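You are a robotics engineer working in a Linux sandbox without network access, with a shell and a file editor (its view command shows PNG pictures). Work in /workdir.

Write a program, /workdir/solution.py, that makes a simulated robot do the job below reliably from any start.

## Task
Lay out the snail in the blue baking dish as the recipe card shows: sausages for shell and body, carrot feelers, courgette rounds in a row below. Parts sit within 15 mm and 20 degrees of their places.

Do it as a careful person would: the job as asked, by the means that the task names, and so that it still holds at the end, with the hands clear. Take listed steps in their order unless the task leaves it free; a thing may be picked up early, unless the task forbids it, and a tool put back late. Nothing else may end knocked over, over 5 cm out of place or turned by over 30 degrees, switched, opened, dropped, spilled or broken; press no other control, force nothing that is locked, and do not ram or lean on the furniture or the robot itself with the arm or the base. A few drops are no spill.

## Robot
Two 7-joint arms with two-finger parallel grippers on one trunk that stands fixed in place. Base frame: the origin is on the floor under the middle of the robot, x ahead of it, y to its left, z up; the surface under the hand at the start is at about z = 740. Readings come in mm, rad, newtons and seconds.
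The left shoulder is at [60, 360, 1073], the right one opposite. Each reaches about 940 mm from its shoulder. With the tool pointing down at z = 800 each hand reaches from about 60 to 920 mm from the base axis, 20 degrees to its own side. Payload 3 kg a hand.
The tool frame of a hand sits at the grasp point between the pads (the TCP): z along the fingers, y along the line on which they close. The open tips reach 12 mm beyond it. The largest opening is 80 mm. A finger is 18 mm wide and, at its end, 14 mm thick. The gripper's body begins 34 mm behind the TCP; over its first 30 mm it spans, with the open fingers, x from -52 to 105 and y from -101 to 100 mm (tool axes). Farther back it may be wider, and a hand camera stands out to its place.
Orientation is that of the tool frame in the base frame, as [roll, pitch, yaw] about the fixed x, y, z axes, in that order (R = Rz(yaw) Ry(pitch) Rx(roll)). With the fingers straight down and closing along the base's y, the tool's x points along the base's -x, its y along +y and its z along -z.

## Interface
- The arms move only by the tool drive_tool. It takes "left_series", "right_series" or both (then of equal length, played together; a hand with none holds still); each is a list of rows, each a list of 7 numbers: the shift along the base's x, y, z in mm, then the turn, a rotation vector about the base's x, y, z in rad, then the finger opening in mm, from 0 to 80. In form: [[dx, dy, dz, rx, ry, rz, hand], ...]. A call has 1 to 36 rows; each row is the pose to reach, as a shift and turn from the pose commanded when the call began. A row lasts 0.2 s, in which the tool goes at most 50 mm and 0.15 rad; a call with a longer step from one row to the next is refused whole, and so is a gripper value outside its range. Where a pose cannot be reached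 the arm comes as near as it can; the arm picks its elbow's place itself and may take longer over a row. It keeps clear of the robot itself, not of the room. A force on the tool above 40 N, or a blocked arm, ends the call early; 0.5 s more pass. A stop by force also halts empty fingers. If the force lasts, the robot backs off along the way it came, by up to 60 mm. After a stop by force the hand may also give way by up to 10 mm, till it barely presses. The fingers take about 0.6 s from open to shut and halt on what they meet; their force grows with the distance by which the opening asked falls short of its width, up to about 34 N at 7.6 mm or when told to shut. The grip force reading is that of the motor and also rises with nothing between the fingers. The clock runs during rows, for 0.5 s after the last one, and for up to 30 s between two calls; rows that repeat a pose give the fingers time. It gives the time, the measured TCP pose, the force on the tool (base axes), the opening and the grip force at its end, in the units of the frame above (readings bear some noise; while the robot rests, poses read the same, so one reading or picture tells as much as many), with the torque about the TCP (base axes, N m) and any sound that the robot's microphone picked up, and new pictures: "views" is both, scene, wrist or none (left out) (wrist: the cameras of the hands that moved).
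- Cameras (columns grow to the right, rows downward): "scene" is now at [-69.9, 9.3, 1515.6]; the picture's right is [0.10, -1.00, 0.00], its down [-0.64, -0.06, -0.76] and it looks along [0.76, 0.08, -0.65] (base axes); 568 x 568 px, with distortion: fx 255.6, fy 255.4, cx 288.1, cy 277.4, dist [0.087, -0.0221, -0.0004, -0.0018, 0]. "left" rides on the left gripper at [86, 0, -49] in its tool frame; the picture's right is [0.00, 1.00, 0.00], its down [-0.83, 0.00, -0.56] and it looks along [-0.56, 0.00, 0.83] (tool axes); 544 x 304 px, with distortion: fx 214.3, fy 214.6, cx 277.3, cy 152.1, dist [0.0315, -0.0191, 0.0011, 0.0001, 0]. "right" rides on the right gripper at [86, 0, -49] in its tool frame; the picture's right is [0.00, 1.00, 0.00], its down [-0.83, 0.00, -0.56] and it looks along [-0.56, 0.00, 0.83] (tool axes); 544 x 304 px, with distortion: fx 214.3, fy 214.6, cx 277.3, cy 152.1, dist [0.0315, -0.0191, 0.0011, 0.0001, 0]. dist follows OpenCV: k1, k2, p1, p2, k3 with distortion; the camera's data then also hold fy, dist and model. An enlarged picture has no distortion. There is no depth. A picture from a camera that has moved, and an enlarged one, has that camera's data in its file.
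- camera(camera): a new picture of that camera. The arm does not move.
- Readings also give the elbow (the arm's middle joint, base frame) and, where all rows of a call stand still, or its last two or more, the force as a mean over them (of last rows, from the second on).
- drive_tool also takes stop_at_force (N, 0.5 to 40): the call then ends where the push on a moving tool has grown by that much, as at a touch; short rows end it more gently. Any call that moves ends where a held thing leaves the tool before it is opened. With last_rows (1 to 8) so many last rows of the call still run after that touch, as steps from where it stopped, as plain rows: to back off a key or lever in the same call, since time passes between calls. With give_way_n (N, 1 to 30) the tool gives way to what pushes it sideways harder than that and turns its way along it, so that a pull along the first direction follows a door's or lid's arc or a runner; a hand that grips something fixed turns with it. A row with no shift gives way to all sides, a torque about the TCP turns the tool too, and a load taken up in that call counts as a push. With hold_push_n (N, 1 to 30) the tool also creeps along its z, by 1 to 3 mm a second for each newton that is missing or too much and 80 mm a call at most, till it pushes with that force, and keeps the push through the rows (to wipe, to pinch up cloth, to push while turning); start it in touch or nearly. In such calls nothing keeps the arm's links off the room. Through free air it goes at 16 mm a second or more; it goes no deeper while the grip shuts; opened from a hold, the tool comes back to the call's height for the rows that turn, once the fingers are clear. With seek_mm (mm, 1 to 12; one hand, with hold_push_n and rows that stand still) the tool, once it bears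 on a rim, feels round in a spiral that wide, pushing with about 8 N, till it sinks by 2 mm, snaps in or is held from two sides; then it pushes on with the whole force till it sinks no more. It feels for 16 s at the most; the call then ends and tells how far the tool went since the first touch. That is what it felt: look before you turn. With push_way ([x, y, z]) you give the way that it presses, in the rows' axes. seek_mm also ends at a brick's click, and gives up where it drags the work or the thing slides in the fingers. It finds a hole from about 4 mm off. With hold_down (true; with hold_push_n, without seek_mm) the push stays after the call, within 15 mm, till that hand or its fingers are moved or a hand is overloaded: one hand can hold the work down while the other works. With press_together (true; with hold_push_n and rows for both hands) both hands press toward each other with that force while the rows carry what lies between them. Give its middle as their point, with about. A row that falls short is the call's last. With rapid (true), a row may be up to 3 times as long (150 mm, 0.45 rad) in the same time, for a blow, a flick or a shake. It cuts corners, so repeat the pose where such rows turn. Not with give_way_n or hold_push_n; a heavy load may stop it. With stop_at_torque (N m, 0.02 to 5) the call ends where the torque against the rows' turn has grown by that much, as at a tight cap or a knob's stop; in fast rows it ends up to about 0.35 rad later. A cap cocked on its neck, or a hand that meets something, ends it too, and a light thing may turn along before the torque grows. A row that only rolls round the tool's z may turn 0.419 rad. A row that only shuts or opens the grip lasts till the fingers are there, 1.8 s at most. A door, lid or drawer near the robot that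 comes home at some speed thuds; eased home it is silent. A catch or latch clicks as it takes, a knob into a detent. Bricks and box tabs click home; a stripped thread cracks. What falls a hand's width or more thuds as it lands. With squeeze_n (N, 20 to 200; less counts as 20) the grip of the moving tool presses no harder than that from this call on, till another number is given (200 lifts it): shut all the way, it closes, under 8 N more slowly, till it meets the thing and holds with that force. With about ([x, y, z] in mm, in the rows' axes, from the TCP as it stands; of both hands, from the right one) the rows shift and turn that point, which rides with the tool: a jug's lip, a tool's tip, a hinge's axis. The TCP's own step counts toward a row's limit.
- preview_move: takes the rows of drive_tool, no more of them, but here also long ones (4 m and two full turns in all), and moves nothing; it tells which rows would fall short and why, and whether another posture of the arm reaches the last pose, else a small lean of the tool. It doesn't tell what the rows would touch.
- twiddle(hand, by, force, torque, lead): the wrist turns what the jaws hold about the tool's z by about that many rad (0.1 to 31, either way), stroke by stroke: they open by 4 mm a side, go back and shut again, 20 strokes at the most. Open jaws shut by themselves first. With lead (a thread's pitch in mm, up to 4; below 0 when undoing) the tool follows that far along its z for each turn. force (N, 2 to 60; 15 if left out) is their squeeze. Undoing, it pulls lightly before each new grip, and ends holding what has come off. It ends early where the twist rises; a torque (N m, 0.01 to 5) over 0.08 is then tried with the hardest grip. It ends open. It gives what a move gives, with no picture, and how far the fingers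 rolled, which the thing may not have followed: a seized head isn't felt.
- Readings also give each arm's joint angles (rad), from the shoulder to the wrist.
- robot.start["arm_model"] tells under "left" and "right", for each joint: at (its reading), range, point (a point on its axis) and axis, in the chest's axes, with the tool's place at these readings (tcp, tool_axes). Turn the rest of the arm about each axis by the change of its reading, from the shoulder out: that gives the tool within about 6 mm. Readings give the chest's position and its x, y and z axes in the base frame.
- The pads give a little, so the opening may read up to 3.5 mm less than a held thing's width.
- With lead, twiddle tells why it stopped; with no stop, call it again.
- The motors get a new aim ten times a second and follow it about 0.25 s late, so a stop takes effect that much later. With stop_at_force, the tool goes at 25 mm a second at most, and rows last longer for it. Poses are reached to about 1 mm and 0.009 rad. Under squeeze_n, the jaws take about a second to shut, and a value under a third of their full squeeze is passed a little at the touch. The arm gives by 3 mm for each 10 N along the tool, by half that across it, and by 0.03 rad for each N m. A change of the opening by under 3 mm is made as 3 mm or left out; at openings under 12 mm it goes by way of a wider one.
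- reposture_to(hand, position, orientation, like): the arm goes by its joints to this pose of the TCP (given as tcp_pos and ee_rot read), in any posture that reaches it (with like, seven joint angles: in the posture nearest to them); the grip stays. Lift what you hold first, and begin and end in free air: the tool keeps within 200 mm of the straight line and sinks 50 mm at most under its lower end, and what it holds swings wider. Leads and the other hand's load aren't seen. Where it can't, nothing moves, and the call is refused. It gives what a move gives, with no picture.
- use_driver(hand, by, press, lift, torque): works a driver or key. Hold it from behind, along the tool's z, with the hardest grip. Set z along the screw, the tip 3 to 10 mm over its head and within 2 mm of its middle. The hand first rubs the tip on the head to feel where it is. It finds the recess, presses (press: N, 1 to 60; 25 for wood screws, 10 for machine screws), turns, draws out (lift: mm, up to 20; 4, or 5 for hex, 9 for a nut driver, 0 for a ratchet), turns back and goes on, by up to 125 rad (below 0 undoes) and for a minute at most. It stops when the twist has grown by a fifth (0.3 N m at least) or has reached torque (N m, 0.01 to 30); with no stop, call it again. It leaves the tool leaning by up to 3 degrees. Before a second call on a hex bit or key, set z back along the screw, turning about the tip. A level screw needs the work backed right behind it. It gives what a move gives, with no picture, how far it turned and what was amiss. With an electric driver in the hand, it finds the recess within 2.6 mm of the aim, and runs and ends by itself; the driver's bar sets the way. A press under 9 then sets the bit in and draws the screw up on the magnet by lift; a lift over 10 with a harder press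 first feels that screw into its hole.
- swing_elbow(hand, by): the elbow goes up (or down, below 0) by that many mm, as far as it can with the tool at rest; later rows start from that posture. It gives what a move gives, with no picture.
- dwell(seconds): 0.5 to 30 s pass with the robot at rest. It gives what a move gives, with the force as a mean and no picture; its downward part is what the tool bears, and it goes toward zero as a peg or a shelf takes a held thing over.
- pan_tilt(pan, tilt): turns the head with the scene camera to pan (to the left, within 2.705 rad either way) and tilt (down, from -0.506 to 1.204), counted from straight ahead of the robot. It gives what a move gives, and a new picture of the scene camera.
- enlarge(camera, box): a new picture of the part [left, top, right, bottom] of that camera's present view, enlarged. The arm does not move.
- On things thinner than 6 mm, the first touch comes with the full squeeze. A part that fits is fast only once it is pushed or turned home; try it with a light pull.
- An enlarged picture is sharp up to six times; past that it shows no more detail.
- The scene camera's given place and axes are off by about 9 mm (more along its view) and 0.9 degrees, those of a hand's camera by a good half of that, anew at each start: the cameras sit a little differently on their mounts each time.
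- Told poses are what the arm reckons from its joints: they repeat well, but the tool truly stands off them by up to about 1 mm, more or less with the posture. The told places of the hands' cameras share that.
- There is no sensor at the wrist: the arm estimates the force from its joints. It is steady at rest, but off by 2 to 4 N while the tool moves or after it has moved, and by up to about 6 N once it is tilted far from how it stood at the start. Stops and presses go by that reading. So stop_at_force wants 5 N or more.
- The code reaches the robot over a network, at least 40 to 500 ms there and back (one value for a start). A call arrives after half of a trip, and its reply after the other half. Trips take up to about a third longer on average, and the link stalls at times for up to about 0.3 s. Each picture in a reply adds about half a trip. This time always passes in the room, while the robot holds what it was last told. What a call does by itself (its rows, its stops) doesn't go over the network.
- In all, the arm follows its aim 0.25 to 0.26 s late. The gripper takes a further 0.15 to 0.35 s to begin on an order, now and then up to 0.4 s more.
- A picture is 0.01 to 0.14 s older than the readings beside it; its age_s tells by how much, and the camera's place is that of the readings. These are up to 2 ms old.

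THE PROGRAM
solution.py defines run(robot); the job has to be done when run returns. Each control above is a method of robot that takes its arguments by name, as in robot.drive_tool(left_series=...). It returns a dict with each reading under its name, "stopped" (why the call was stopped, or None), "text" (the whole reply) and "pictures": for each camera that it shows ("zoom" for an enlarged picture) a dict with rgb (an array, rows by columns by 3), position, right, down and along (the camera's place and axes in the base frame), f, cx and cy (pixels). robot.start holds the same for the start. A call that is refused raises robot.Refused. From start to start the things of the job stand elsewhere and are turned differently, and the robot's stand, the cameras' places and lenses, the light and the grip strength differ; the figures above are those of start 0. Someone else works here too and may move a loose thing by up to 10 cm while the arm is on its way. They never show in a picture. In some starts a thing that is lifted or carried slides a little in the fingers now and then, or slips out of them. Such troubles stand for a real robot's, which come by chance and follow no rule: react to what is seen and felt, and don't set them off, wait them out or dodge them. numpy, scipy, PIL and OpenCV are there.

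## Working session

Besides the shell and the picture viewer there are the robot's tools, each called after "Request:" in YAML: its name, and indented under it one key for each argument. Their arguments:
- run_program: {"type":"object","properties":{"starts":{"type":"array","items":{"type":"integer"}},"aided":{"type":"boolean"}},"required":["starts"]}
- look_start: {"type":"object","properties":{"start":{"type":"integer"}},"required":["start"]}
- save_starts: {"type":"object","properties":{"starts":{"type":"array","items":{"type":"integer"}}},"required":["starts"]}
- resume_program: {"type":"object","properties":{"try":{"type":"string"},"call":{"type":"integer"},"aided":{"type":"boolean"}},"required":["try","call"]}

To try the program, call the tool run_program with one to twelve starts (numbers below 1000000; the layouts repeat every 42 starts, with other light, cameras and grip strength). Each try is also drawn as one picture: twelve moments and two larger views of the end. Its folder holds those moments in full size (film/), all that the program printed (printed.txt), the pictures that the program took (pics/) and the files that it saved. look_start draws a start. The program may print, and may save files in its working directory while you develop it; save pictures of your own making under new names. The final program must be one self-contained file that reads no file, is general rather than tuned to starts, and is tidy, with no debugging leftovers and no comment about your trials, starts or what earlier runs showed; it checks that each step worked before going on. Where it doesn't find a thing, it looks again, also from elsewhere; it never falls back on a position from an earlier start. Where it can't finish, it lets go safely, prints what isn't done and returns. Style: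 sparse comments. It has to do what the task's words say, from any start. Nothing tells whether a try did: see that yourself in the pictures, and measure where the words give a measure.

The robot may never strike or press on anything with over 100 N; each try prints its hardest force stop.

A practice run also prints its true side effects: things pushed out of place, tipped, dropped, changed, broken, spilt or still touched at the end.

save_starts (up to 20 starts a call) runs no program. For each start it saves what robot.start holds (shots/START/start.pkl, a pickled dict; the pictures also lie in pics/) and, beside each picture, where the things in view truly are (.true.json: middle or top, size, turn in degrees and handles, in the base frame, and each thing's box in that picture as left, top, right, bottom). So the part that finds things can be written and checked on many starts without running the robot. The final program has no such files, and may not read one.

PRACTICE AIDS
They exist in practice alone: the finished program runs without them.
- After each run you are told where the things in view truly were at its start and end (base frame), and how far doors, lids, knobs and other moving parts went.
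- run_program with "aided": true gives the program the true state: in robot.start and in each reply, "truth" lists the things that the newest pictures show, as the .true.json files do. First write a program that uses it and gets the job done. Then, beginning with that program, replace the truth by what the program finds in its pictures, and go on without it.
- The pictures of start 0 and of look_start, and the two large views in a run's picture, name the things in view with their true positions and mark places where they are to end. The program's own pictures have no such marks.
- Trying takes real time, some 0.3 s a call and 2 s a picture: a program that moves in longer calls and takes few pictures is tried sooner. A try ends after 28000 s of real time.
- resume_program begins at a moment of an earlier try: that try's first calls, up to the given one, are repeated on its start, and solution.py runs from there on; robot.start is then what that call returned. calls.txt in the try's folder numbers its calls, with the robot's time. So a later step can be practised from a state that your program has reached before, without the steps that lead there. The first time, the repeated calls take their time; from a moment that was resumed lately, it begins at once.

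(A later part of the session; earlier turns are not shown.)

Request:
run_program:
  starts: [152,170,188,191,194,198,199,258]

```text
start 152: the program ran to its end; ended at 735 s after 227 calls; force stops 0; side effects: snail curl2 broken; picture: runs/055_start152/film.png
truly, at the start (base frame, mm): tight curled sausage middle [512.0, 358.0, 749.0], turned 126.0 degrees; horseshoe sausage middle [790.0, 325.0, 761.0], turned 0.0 degrees; short curved sausage middle [508.0, 162.0, 749.0], turned 149.0 degrees; short curved sausage middle [760.0, 437.0, 761.0], turned 151.0 degrees; long curved sausage middle [899.0, 426.0, 755.0], turned -91.0 degrees; long curved sausage middle [586.0, 469.0, 761.0], turned -27.0 degrees; straight sausage middle [570.0, -300.0, 761.0], turned 26.0 degrees; straight sausage middle [823.0, -343.0, 761.0], turned 131.0 degrees; carrot stick middle [897.0, -226.0, 756.0], turned 141.0 degrees; carrot stick middle [850.0, -252.0, 758.0], turned -90.0 degrees; courgette round middle [780.0, -163.0, 759.0], turned -60.0 degrees; courgette round middle [785.0, -247.0, 759.0], turned -40.0 degrees; courgette round middle [713.0, -158.0, 759.0], turned -110.0 degrees; courgette round middle [746.0, -373.0, 754.0], turned 37.0 degrees; courgette round middle [491.0, -180.0, 747.0], turned 156.0 degrees; courgette round middle [680.0, -358.0, 759.0], turned -48.0 degrees
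truly, at the end (base frame, mm): tight curled sausage middle [754.0, 93.0, 767.0], turned 0.0 degrees; horseshoe sausage middle [738.0, 134.0, 767.0], turned 1.0 degrees; short curved sausage middle [714.0, 69.0, 767.0], turned -45.0 degrees; short curved sausage middle [793.0, 71.0, 767.0], turned -133.0 degrees; long curved sausage middle [687.0, 159.0, 767.0], turned 45.0 degrees; long curved sausage middle [785.0, 161.0, 767.0], turned -45.0 degrees; straight sausage middle [667.0, 57.0, 767.0], turned 90.0 degrees; straight sausage middle [707.0, -16.0, 767.0], turned -22.0 degrees; carrot stick middle [784.0, -75.0, 764.0], turned 140.0 degrees; carrot stick middle [791.0, -17.0, 764.0], turned -162.0 degrees; courgette round middle [627.0, 19.0, 765.0], turned 47.0 degrees; courgette round middle [626.0, 119.0, 765.0], turned 42.0 degrees; courgette round middle [624.0, -80.0, 765.0], turned -2.0 degrees; courgette round middle [625.0, 218.0, 765.0], turned 8.0 degrees; courgette round middle [623.0, 71.0, 765.0], turned 124.0 degrees; courgette round middle [626.0, 169.0, 765.0], turned -100.0 degrees
Not done: the tight sausage still has its pale side up.
Not done: the short sausage still has its pale side up.
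The snail is laid out.

start 170: the program ran to its end; ended at 695 s after 221 calls; force stops 0; side effects: none; picture: runs/055_start170/film.png
truly, at the start (base frame, mm): tight curled sausage middle [472.0, 236.0, 749.0], turned -47.0 degrees; horseshoe sausage middle [708.0, 317.0, 761.0], turned -4.0 degrees; short curved sausage middle [628.0, 498.0, 761.0], turned -125.0 degrees; short curved sausage middle [807.0, 458.0, 761.0], turned 24.0 degrees; long curved sausage middle [714.0, 418.0, 761.0], turned -112.0 degrees; long curved sausage middle [449.0, 329.0, 749.0], turned 98.0 degrees; straight sausage middle [572.0, -304.0, 761.0], turned -168.0 degrees; straight sausage middle [716.0, -375.0, 757.0], turned 129.0 degrees; carrot stick middle [800.0, -172.0, 758.0], turned -90.0 degrees; carrot stick middle [830.0, -337.0, 758.0], turned 8.0 degrees; courgette round middle [757.0, -277.0, 759.0], turned -104.0 degrees; courgette round middle [856.0, -206.0, 753.0], turned 147.0 degrees; courgette round middle [848.0, -294.0, 755.0], turned -91.0 degrees; courgette round middle [698.0, -261.0, 759.0], turned 120.0 degrees; courgette round middle [622.0, -162.0, 759.0], turned 22.0 degrees; courgette round middle [605.0, -247.0, 759.0], turned 160.0 degrees
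truly, at the end (base frame, mm): tight curled sausage middle [703.0, 92.0, 767.0], turned -180.0 degrees; horseshoe sausage middle [688.0, 134.0, 767.0], turned 1.0 degrees; short curved sausage middle [663.0, 72.0, 767.0], turned 134.0 degrees; short curved sausage middle [745.0, 72.0, 767.0], turned -134.0 degrees; long curved sausage middle [738.0, 160.0, 767.0], turned -45.0 degrees; long curved sausage middle [638.0, 157.0, 767.0], turned 45.0 degrees; straight sausage middle [622.0, 56.0, 767.0], turned -90.0 degrees; straight sausage middle [658.0, -16.0, 767.0], turned 159.0 degrees; carrot stick middle [740.0, -16.0, 764.0], turned -162.0 degrees; carrot stick middle [732.0, -68.0, 764.0], turned -40.0 degrees; courgette round middle [576.0, 119.0, 765.0], turned -108.0 degrees; courgette round middle [574.0, 174.0, 765.0], turned -68.0 degrees; courgette round middle [575.0, 220.0, 765.0], turned 2.0 degrees; courgette round middle [578.0, 71.0, 765.0], turned 140.0 degrees; courgette round middle [575.0, -79.0, 765.0], turned 146.0 degrees; courgette round middle [577.0, 23.0, 765.0], turned 44.0 degrees
The snail is laid out.

start 188: the program ran to its end; ended at 715 s after 227 calls; force stops 0; side effects: none; picture: runs/055_start188/film.png
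truly, at the start (base frame, mm): tight curled sausage middle [484.0, 140.0, 749.0], turned -84.0 degrees; horseshoe sausage middle [794.0, 229.0, 761.0], turned 5.0 degrees; short curved sausage middle [469.0, 211.0, 753.0], turned 146.0 degrees; short curved sausage middle [887.0, 317.0, 749.0], turned -120.0 degrees; long curved sausage middle [736.0, 339.0, 761.0], turned 29.0 degrees; long curved sausage middle [516.0, 348.0, 761.0], turned 174.0 degrees; straight sausage middle [518.0, -402.0, 761.0], turned -156.0 degrees; straight sausage middle [868.0, -437.0, 749.0], turned -74.0 degrees; carrot stick middle [676.0, -270.0, 758.0], turned 51.0 degrees; carrot stick middle [770.0, -376.0, 758.0], turned 114.0 degrees; courgette round middle [735.0, -275.0, 759.0], turned -90.0 degrees; courgette round middle [757.0, -466.0, 756.0], turned 13.0 degrees; courgette round middle [650.0, -420.0, 759.0], turned 105.0 degrees; courgette round middle [670.0, -347.0, 759.0], turned 60.0 degrees; courgette round middle [466.0, -151.0, 747.0], turned -179.0 degrees; courgette round middle [493.0, -285.0, 756.0], turned -56.0 degrees
truly, at the end (base frame, mm): tight curled sausage middle [707.0, -6.0, 767.0], turned 180.0 degrees; horseshoe sausage middle [689.0, 34.0, 767.0], turned 1.0 degrees; short curved sausage middle [743.0, -33.0, 767.0], turned -136.0 degrees; short curved sausage middle [665.0, -28.0, 767.0], turned 134.0 degrees; long curved sausage middle [737.0, 60.0, 767.0], turned -45.0 degrees; long curved sausage middle [642.0, 60.0, 767.0], turned 45.0 degrees; straight sausage middle [618.0, -42.0, 767.0], turned -90.0 degrees; straight sausage middle [659.0, -116.0, 767.0], turned 158.0 degrees; carrot stick middle [742.0, -117.0, 764.0], turned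 18.0 degrees; carrot stick middle [732.0, -167.0, 764.0], turned -40.0 degrees; courgette round middle [576.0, -30.0, 765.0], turned -83.0 degrees; courgette round middle [574.0, 121.0, 765.0], turned -123.0 degrees; courgette round middle [576.0, 72.0, 765.0], turned 83.0 degrees; courgette round middle [573.0, 17.0, 765.0], turned 146.0 degrees; courgette round middle [577.0, -178.0, 765.0], turned 49.0 degrees; courgette round middle [576.0, -80.0, 765.0], turned -100.0 degrees
The snail is laid out.

start 191: the program ran to its end; ended at 201 s after 59 calls; force stops 0; side effects: none; picture: runs/055_start191/film.png
truly, at the start (base frame, mm): tight curled sausage middle [456.0, 331.0, 749.0], turned 94.0 degrees; horseshoe sausage middle [740.0, 275.0, 761.0], turned 0.0 degrees; short curved sausage middle [604.0, 387.0, 761.0], turned -88.0 degrees; short curved sausage middle [846.0, 414.0, 758.0], turned 40.0 degrees; long curved sausage middle [696.0, 378.0, 761.0], turned -19.0 degrees; long curved sausage middle [515.0, 467.0, 754.0], turned -163.0 degrees; straight sausage middle [514.0, -335.0, 761.0], turned -106.0 degrees; straight sausage middle [723.0, -373.0, 761.0], turned -143.0 degrees; carrot stick middle [856.0, -374.0, 754.0], turned 2.0 degrees; carrot stick middle [784.0, -245.0, 758.0], turned -90.0 degrees; courgette round middle [735.0, -225.0, 759.0], turned -90.0 degrees; courgette round middle [735.0, -297.0, 759.0], turned -40.0 degrees; courgette round middle [670.0, -225.0, 759.0], turned 10.0 degrees; courgette round middle [857.0, -288.0, 753.0], turned 150.0 degrees; courgette round middle [606.0, -299.0, 759.0], turned 110.0 degrees; courgette round middle [463.0, -162.0, 747.0], turned -107.0 degrees
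truly, at the end (base frame, mm): tight curled sausage middle [456.0, 331.0, 749.0], turned 94.0 degrees; horseshoe sausage middle [740.0, 275.0, 761.0], turned 0.0 degrees; short curved sausage middle [604.0, 387.0, 761.0], turned -88.0 degrees; short curved sausage middle [846.0, 414.0, 758.0], turned 40.0 degrees; long curved sausage middle [696.0, 378.0, 761.0], turned -19.0 degrees; long curved sausage middle [515.0, 467.0, 754.0], turned -163.0 degrees; straight sausage middle [514.0, -335.0, 761.0], turned -106.0 degrees; straight sausage middle [723.0, -373.0, 761.0], turned -143.0 degrees; carrot stick middle [856.0, -374.0, 754.0], turned 2.0 degrees; carrot stick middle [784.0, -245.0, 758.0], turned -90.0 degrees; courgette round middle [735.0, -225.0, 759.0], turned -90.0 degrees; courgette round middle [735.0, -297.0, 759.0], turned -40.0 degrees; courgette round middle [670.0, -225.0, 759.0], turned 10.0 degrees; courgette round middle [857.0, -288.0, 753.0], turned 150.0 degrees; courgette round middle [606.0, -299.0, 759.0], turned 110.0 degrees; courgette round middle [463.0, -162.0, 747.0], turned -107.0 degrees
Trouble: the dish isn't where it seemed to be.
Trouble: the dish isn't where it seemed to be.
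Trouble: the dish isn't where it seemed to be.
Not done: the round 150 mm right of and -95 mm above the dish's middle.
Not done: the round 100 mm right of and -95 mm above the dish's middle.
Not done: the round 50 mm right of and -95 mm above the dish's middle.
Not done: the round 0 mm right of and -95 mm above the dish's middle.
Not done: the round -50 mm right of and -95 mm above the dish's middle.
Not done: the round -100 mm right of and -95 mm above the dish's middle.
Not done: the round -150 mm right of and -95 mm above the dish's middle.
Not done: the horseshoe -64 mm right of and 18 mm above the dish's middle.
Not done: the tight -24 mm right of and 35 mm above the dish's middle.
Not done: the long -85 mm right of and 63 mm above the dish's middle.
Not done: the long -85 mm right of and -28 mm above the dish's middle.
Not done: the short -4 mm right of and 70 mm above the dish's middle.
Not done: the short -4 mm right of and -0 mm above the dish's middle.
Not done: the straight 12 mm right of and -53 mm above the dish's middle.
Not done: the straight 86 mm right of and -12 mm above the dish's middle.
Not done: the carrot 86 mm right of and 72 mm above the dish's middle.
Not done: the carrot 137 mm right of and 62 mm above the dish's middle.

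start 194: the program ran to its end; ended at 708 s after 227 calls; force stops 0; side effects: none; picture: runs/055_start194/film.png
truly, at the start (base frame, mm): tight curled sausage middle [511.0, 358.0, 749.0], turned 126.0 degrees; horseshoe sausage middle [790.0, 325.0, 761.0], turned 0.0 degrees; short curved sausage middle [508.0, 162.0, 749.0], turned 149.0 degrees; short curved sausage middle [760.0, 437.0, 761.0], turned 151.0 degrees; long curved sausage middle [899.0, 427.0, 755.0], turned -91.0 degrees; long curved sausage middle [585.0, 469.0, 761.0], turned -27.0 degrees; straight sausage middle [570.0, -300.0, 761.0], turned 26.0 degrees; straight sausage middle [823.0, -343.0, 761.0], turned 131.0 degrees; carrot stick middle [897.0, -225.0, 756.0], turned 141.0 degrees; carrot stick middle [850.0, -252.0, 758.0], turned -90.0 degrees; courgette round middle [780.0, -163.0, 759.0], turned -60.0 degrees; courgette round middle [785.0, -247.0, 759.0], turned -40.0 degrees; courgette round middle [713.0, -158.0, 759.0], turned -110.0 degrees; courgette round middle [746.0, -372.0, 754.0], turned 37.0 degrees; courgette round middle [491.0, -180.0, 747.0], turned 156.0 degrees; courgette round middle [680.0, -358.0, 759.0], turned -47.0 degrees
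truly, at the end (base frame, mm): tight curled sausage middle [754.0, 93.0, 767.0], turned 1.0 degrees; horseshoe sausage middle [738.0, 135.0, 767.0], turned 1.0 degrees; short curved sausage middle [716.0, 69.0, 767.0], turned -45.0 degrees; short curved sausage middle [792.0, 71.0, 767.0], turned -135.0 degrees; long curved sausage middle [689.0, 161.0, 767.0], turned 46.0 degrees; long curved sausage middle [789.0, 157.0, 767.0], turned -45.0 degrees; straight sausage middle [667.0, 58.0, 767.0], turned 90.0 degrees; straight sausage middle [708.0, -15.0, 767.0], turned -22.0 degrees; carrot stick middle [784.0, -68.0, 764.0], turned 140.0 degrees; carrot stick middle [791.0, -16.0, 764.0], turned -162.0 degrees; courgette round middle [628.0, 20.0, 765.0], turned -49.0 degrees; courgette round middle [627.0, 121.0, 765.0], turned 36.0 degrees; courgette round middle [625.0, -80.0, 765.0], turned 1.0 degrees; courgette round middle [625.0, 220.0, 765.0], turned 87.0 degrees; courgette round middle [622.0, 73.0, 765.0], turned 157.0 degrees; courgette round middle [626.0, 171.0, 765.0], turned -96.0 degrees
Not done: the tight sausage still has its pale side up.
Not done: the short sausage still has its pale side up.
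The snail is laid out.

start 198: the program ran to its end; ended at 857 s after 278 calls; force stops 0; side effects: none; picture: runs/055_start198/film.png
truly, at the start (base frame, mm): tight curled sausage middle [529.0, 391.0, 754.0], turned 52.0 degrees; horseshoe sausage middle [712.0, 459.0, 757.0], turned 24.0 degrees; short curved sausage middle [493.0, 132.0, 749.0], turned 135.0 degrees; short curved sausage middle [686.0, 323.0, 761.0], turned -35.0 degrees; long curved sausage middle [880.0, 431.0, 761.0], turned -82.0 degrees; long curved sausage middle [620.0, 251.0, 761.0], turned -179.0 degrees; straight sausage middle [598.0, -379.0, 761.0], turned 145.0 degrees; straight sausage middle [834.0, -402.0, 761.0], turned -96.0 degrees; carrot stick middle [901.0, -249.0, 746.0], turned 83.0 degrees; carrot stick middle [877.0, -378.0, 758.0], turned 65.0 degrees; courgette round middle [862.0, -313.0, 759.0], turned -131.0 degrees; courgette round middle [845.0, -210.0, 759.0], turned 13.0 degrees; courgette round middle [720.0, -225.0, 759.0], turned 10.0 degrees; courgette round middle [739.0, -363.0, 759.0], turned 169.0 degrees; courgette round middle [492.0, -144.0, 747.0], turned 136.0 degrees; courgette round middle [514.0, -217.0, 747.0], turned 117.0 degrees
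truly, at the end (base frame, mm): tight curled sausage middle [755.0, 40.0, 767.0], turned 173.0 degrees; horseshoe sausage middle [737.0, 82.0, 767.0], turned -1.0 degrees; short curved sausage middle [715.0, 20.0, 767.0], turned 135.0 degrees; short curved sausage middle [796.0, 21.0, 767.0], turned -135.0 degrees; long curved sausage middle [688.0, 108.0, 767.0], turned 45.0 degrees; long curved sausage middle [785.0, 108.0, 767.0], turned -45.0 degrees; straight sausage middle [668.0, 6.0, 767.0], turned 90.0 degrees; straight sausage middle [708.0, -67.0, 767.0], turned 158.0 degrees; carrot stick middle [781.0, -118.0, 764.0], turned -40.0 degrees; carrot stick middle [792.0, -68.0, 764.0], turned 18.0 degrees; courgette round middle [627.0, 119.0, 765.0], turned 98.0 degrees; courgette round middle [625.0, 69.0, 765.0], turned 166.0 degrees; courgette round middle [627.0, -31.0, 765.0], turned 85.0 degrees; courgette round middle [625.0, 169.0, 765.0], turned -98.0 degrees; courgette round middle [625.0, -79.0, 765.0], turned -169.0 degrees; courgette round middle [625.0, 21.0, 765.0], turned 97.0 degrees
The snail is laid out.

start 199: the program ran to its end; ended at 828 s after 245 calls; force stops 0; side effects: none; picture: runs/055_start199/film.png
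truly, at the start (base frame, mm): tight curled sausage middle [606.0, 364.0, 761.0], turned 48.0 degrees; horseshoe sausage middle [796.0, 329.0, 761.0], turned 162.0 degrees; short curved sausage middle [460.0, 335.0, 749.0], turned 147.0 degrees; short curved sausage middle [696.0, 504.0, 758.0], turned -106.0 degrees; long curved sausage middle [663.0, 297.0, 761.0], turned 180.0 degrees; long curved sausage middle [600.0, 512.0, 754.0], turned 178.0 degrees; straight sausage middle [524.0, -265.0, 761.0], turned -97.0 degrees; straight sausage middle [740.0, -322.0, 761.0], turned 0.0 degrees; carrot stick middle [728.0, -169.0, 758.0], turned 164.0 degrees; carrot stick middle [675.0, -373.0, 746.0], turned -7.0 degrees; courgette round middle [849.0, -350.0, 755.0], turned -88.0 degrees; courgette round middle [741.0, -221.0, 759.0], turned 178.0 degrees; courgette round middle [817.0, -240.0, 759.0], turned 83.0 degrees; courgette round middle [670.0, -247.0, 759.0], turned 60.0 degrees; courgette round middle [486.0, -42.0, 754.0], turned 143.0 degrees; courgette round middle [605.0, -247.0, 759.0], turned 160.0 degrees
truly, at the end (base frame, mm): tight curled sausage middle [699.0, 92.0, 767.0], turned -180.0 degrees; horseshoe sausage middle [687.0, 135.0, 767.0], turned -1.0 degrees; short curved sausage middle [667.0, 67.0, 767.0], turned 136.0 degrees; short curved sausage middle [740.0, 74.0, 767.0], turned -135.0 degrees; long curved sausage middle [639.0, 162.0, 767.0], turned 43.0 degrees; long curved sausage middle [738.0, 157.0, 767.0], turned -46.0 degrees; straight sausage middle [619.0, 57.0, 767.0], turned -90.0 degrees; straight sausage middle [658.0, -16.0, 767.0], turned -22.0 degrees; carrot stick middle [742.0, -16.0, 764.0], turned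 18.0 degrees; carrot stick middle [733.0, -67.0, 764.0], turned -40.0 degrees; courgette round middle [575.0, 219.0, 765.0], turned 60.0 degrees; courgette round middle [577.0, 69.0, 765.0], turned -176.0 degrees; courgette round middle [573.0, 122.0, 765.0], turned 91.0 degrees; courgette round middle [577.0, 20.0, 765.0], turned -5.0 degrees; courgette round middle [575.0, -80.0, 765.0], turned -174.0 degrees; courgette round middle [577.0, -30.0, 765.0], turned -173.0 degrees
The snail is laid out.

start 258: the program ran to its end; ended at 634 s after 205 calls; force stops 0; side effects: none; picture: runs/055_start258/film.png
truly, at the start (base frame, mm): tight curled sausage middle [481.0, 199.0, 754.0], turned 171.0 degrees; horseshoe sausage middle [799.0, 225.0, 761.0], turned 9.0 degrees; short curved sausage middle [465.0, 138.0, 749.0], turned -114.0 degrees; short curved sausage middle [710.0, 362.0, 761.0], turned 26.0 degrees; long curved sausage middle [750.0, 302.0, 761.0], turned 0.0 degrees; long curved sausage middle [533.0, 300.0, 761.0], turned 154.0 degrees; straight sausage middle [556.0, -443.0, 761.0], turned 50.0 degrees; straight sausage middle [798.0, -426.0, 761.0], turned 147.0 degrees; carrot stick middle [800.0, -272.0, 758.0], turned -90.0 degrees; carrot stick middle [833.0, -353.0, 758.0], turned 58.0 degrees; courgette round middle [637.0, -370.0, 759.0], turned -44.0 degrees; courgette round middle [735.0, -347.0, 759.0], turned -40.0 degrees; courgette round middle [659.0, -264.0, 759.0], turned 44.0 degrees; courgette round middle [654.0, -468.0, 755.0], turned -1.0 degrees; courgette round middle [488.0, -184.0, 754.0], turned 159.0 degrees; courgette round middle [472.0, -245.0, 747.0], turned 66.0 degrees
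truly, at the end (base frame, mm): tight curled sausage middle [706.0, -6.0, 767.0], turned -179.0 degrees; horseshoe sausage middle [689.0, 33.0, 767.0], turned -1.0 degrees; short curved sausage middle [666.0, -28.0, 767.0], turned 134.0 degrees; short curved sausage middle [743.0, -31.0, 767.0], turned -134.0 degrees; long curved sausage middle [738.0, 58.0, 767.0], turned -45.0 degrees; long curved sausage middle [639.0, 58.0, 767.0], turned 46.0 degrees; straight sausage middle [619.0, -43.0, 767.0], turned 90.0 degrees; straight sausage middle [658.0, -115.0, 767.0], turned -22.0 degrees; carrot stick middle [742.0, -116.0, 764.0], turned -162.0 degrees; carrot stick middle [733.0, -168.0, 764.0], turned 140.0 degrees; courgette round middle [576.0, 19.0, 765.0], turned 1.0 degrees; courgette round middle [573.0, 71.0, 765.0], turned 100.0 degrees; courgette round middle [577.0, -30.0, 765.0], turned -160.0 degrees; courgette round middle [575.0, 120.0, 765.0], turned -151.0 degrees; courgette round middle [577.0, -131.0, 765.0], turned 93.0 degrees; courgette round middle [577.0, -80.0, 765.0], turned -65.0 degrees
Trouble: the right hand didn't get there: stopped in row 2 (right hand): the held thing left the tool; the commanded pose is now the measured one.
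The snail is laid out.
```

```bash
cd /workdir; ls runs | tail -20; wc -l src/*; cat runs/055_start191/printed.txt | head -30; ls runs/055_start191 runs/055_start191/pics
```

```text
048_start152
048_start153
048_start154
048_start155
048_start168
048_start216
049_start152
050_start152
051_start152
052_start152
053_start152
054_start152
055_start152
055_start170
055_start188
055_start191
055_start194
055_start198
055_start199
055_start258
  352 src/a_geom.py
  448 src/b_vision.py
  154 src/c_arm.py
   17 src/collect.py
  258 src/d_plan.py
  504 src/e_job.py
   54 src/z_dev.py
 1787 total
Trouble: the dish isn't where it seemed to be.
Trouble: the dish isn't where it seemed to be.
Trouble: the dish isn't where it seemed to be.
Not done: the round 150 mm right of and -95 mm above the dish's middle.
Not done: the round 100 mm right of and -95 mm above the dish's middle.
Not done: the round 50 mm right of and -95 mm above the dish's middle.
Not done: the round 0 mm right of and -95 mm above the dish's middle.
Not done: the round -50 mm right of and -95 mm above the dish's middle.
Not done: the round -100 mm right of and -95 mm above the dish's middle.
Not done: the round -150 mm right of and -95 mm above the dish's middle.
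Not done: the horseshoe -64 mm right of and 18 mm above the dish's middle.
Not done: the tight -24 mm right of and 35 mm above the dish's middle.
Not done: the long -85 mm right of and 63 mm above the dish's middle.
Not done: the long -85 mm right of and -28 mm above the dish's middle.
Not done: the short -4 mm right of and 70 mm above the dish's middle.
Not done: the short -4 mm right of and -0 mm above the dish's middle.
Not done: the straight 12 mm right of and -53 mm above the dish's middle.
Not done: the straight 86 mm right of and -12 mm above the dish's middle.
Not done: the carrot 86 mm right of and 72 mm above the dish's middle.
Not done: the carrot 137 mm right of and 62 mm above the dish's middle.
runs/055_start191:
calls.txt
debug.txt
film
film.png
log.pkl
pics
printed.txt
solution.py

runs/055_start191/pics:
000_left.json
000_left.png
000_right.json
000_right.png
000_scene.json
000_scene.png
004_scene.json
004_scene.png
005_left.json
005_left.png
006_left.json
006_left.png
008_left.json
008_left.png
009_left.json
009_left.png
011_left.json
011_left.png
012_left.json
012_left.png
014_left.json
014_left.png
018_right.json
018_right.png
020_right.json
020_right.png
021_right.json
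021_right.png
023_right.json
023_right.png
024_right.json
024_right.png
026_right.json
026_right.png
027_right.json
027_right.png
032_scene.json
032_scene.png
033_left.json
033_left.png
034_left.json
034_left.png
036_left.json
036_left.png
037_left.json
037_left.png
039_left.json
039_left.png
040_left.json
040_left.png
042_left.json
042_left.png
046_right.json
046_right.png
048_right.json
048_right.png
049_right.json
049_right.png
051_right.json
051_right.png
052_right.json
052_right.png
054_right.json
054_right.png
055_right.json
055_right.png
060_scene.json
060_scene.png
061_left.json
061_left.png
062_left.json
062_left.png
063_left.json
063_left.png
065_left.json
065_left.png
066_left.json
066_left.png
067_left.json
067_left.png
069_left.json
069_left.png
073_right.json
073_right.png
074_right.json
074_right.png
075_right.json
075_right.png
077_right.json
077_right.png
078_right.json
078_right.png
079_right.json
079_right.png
081_right.json
081_right.png
```

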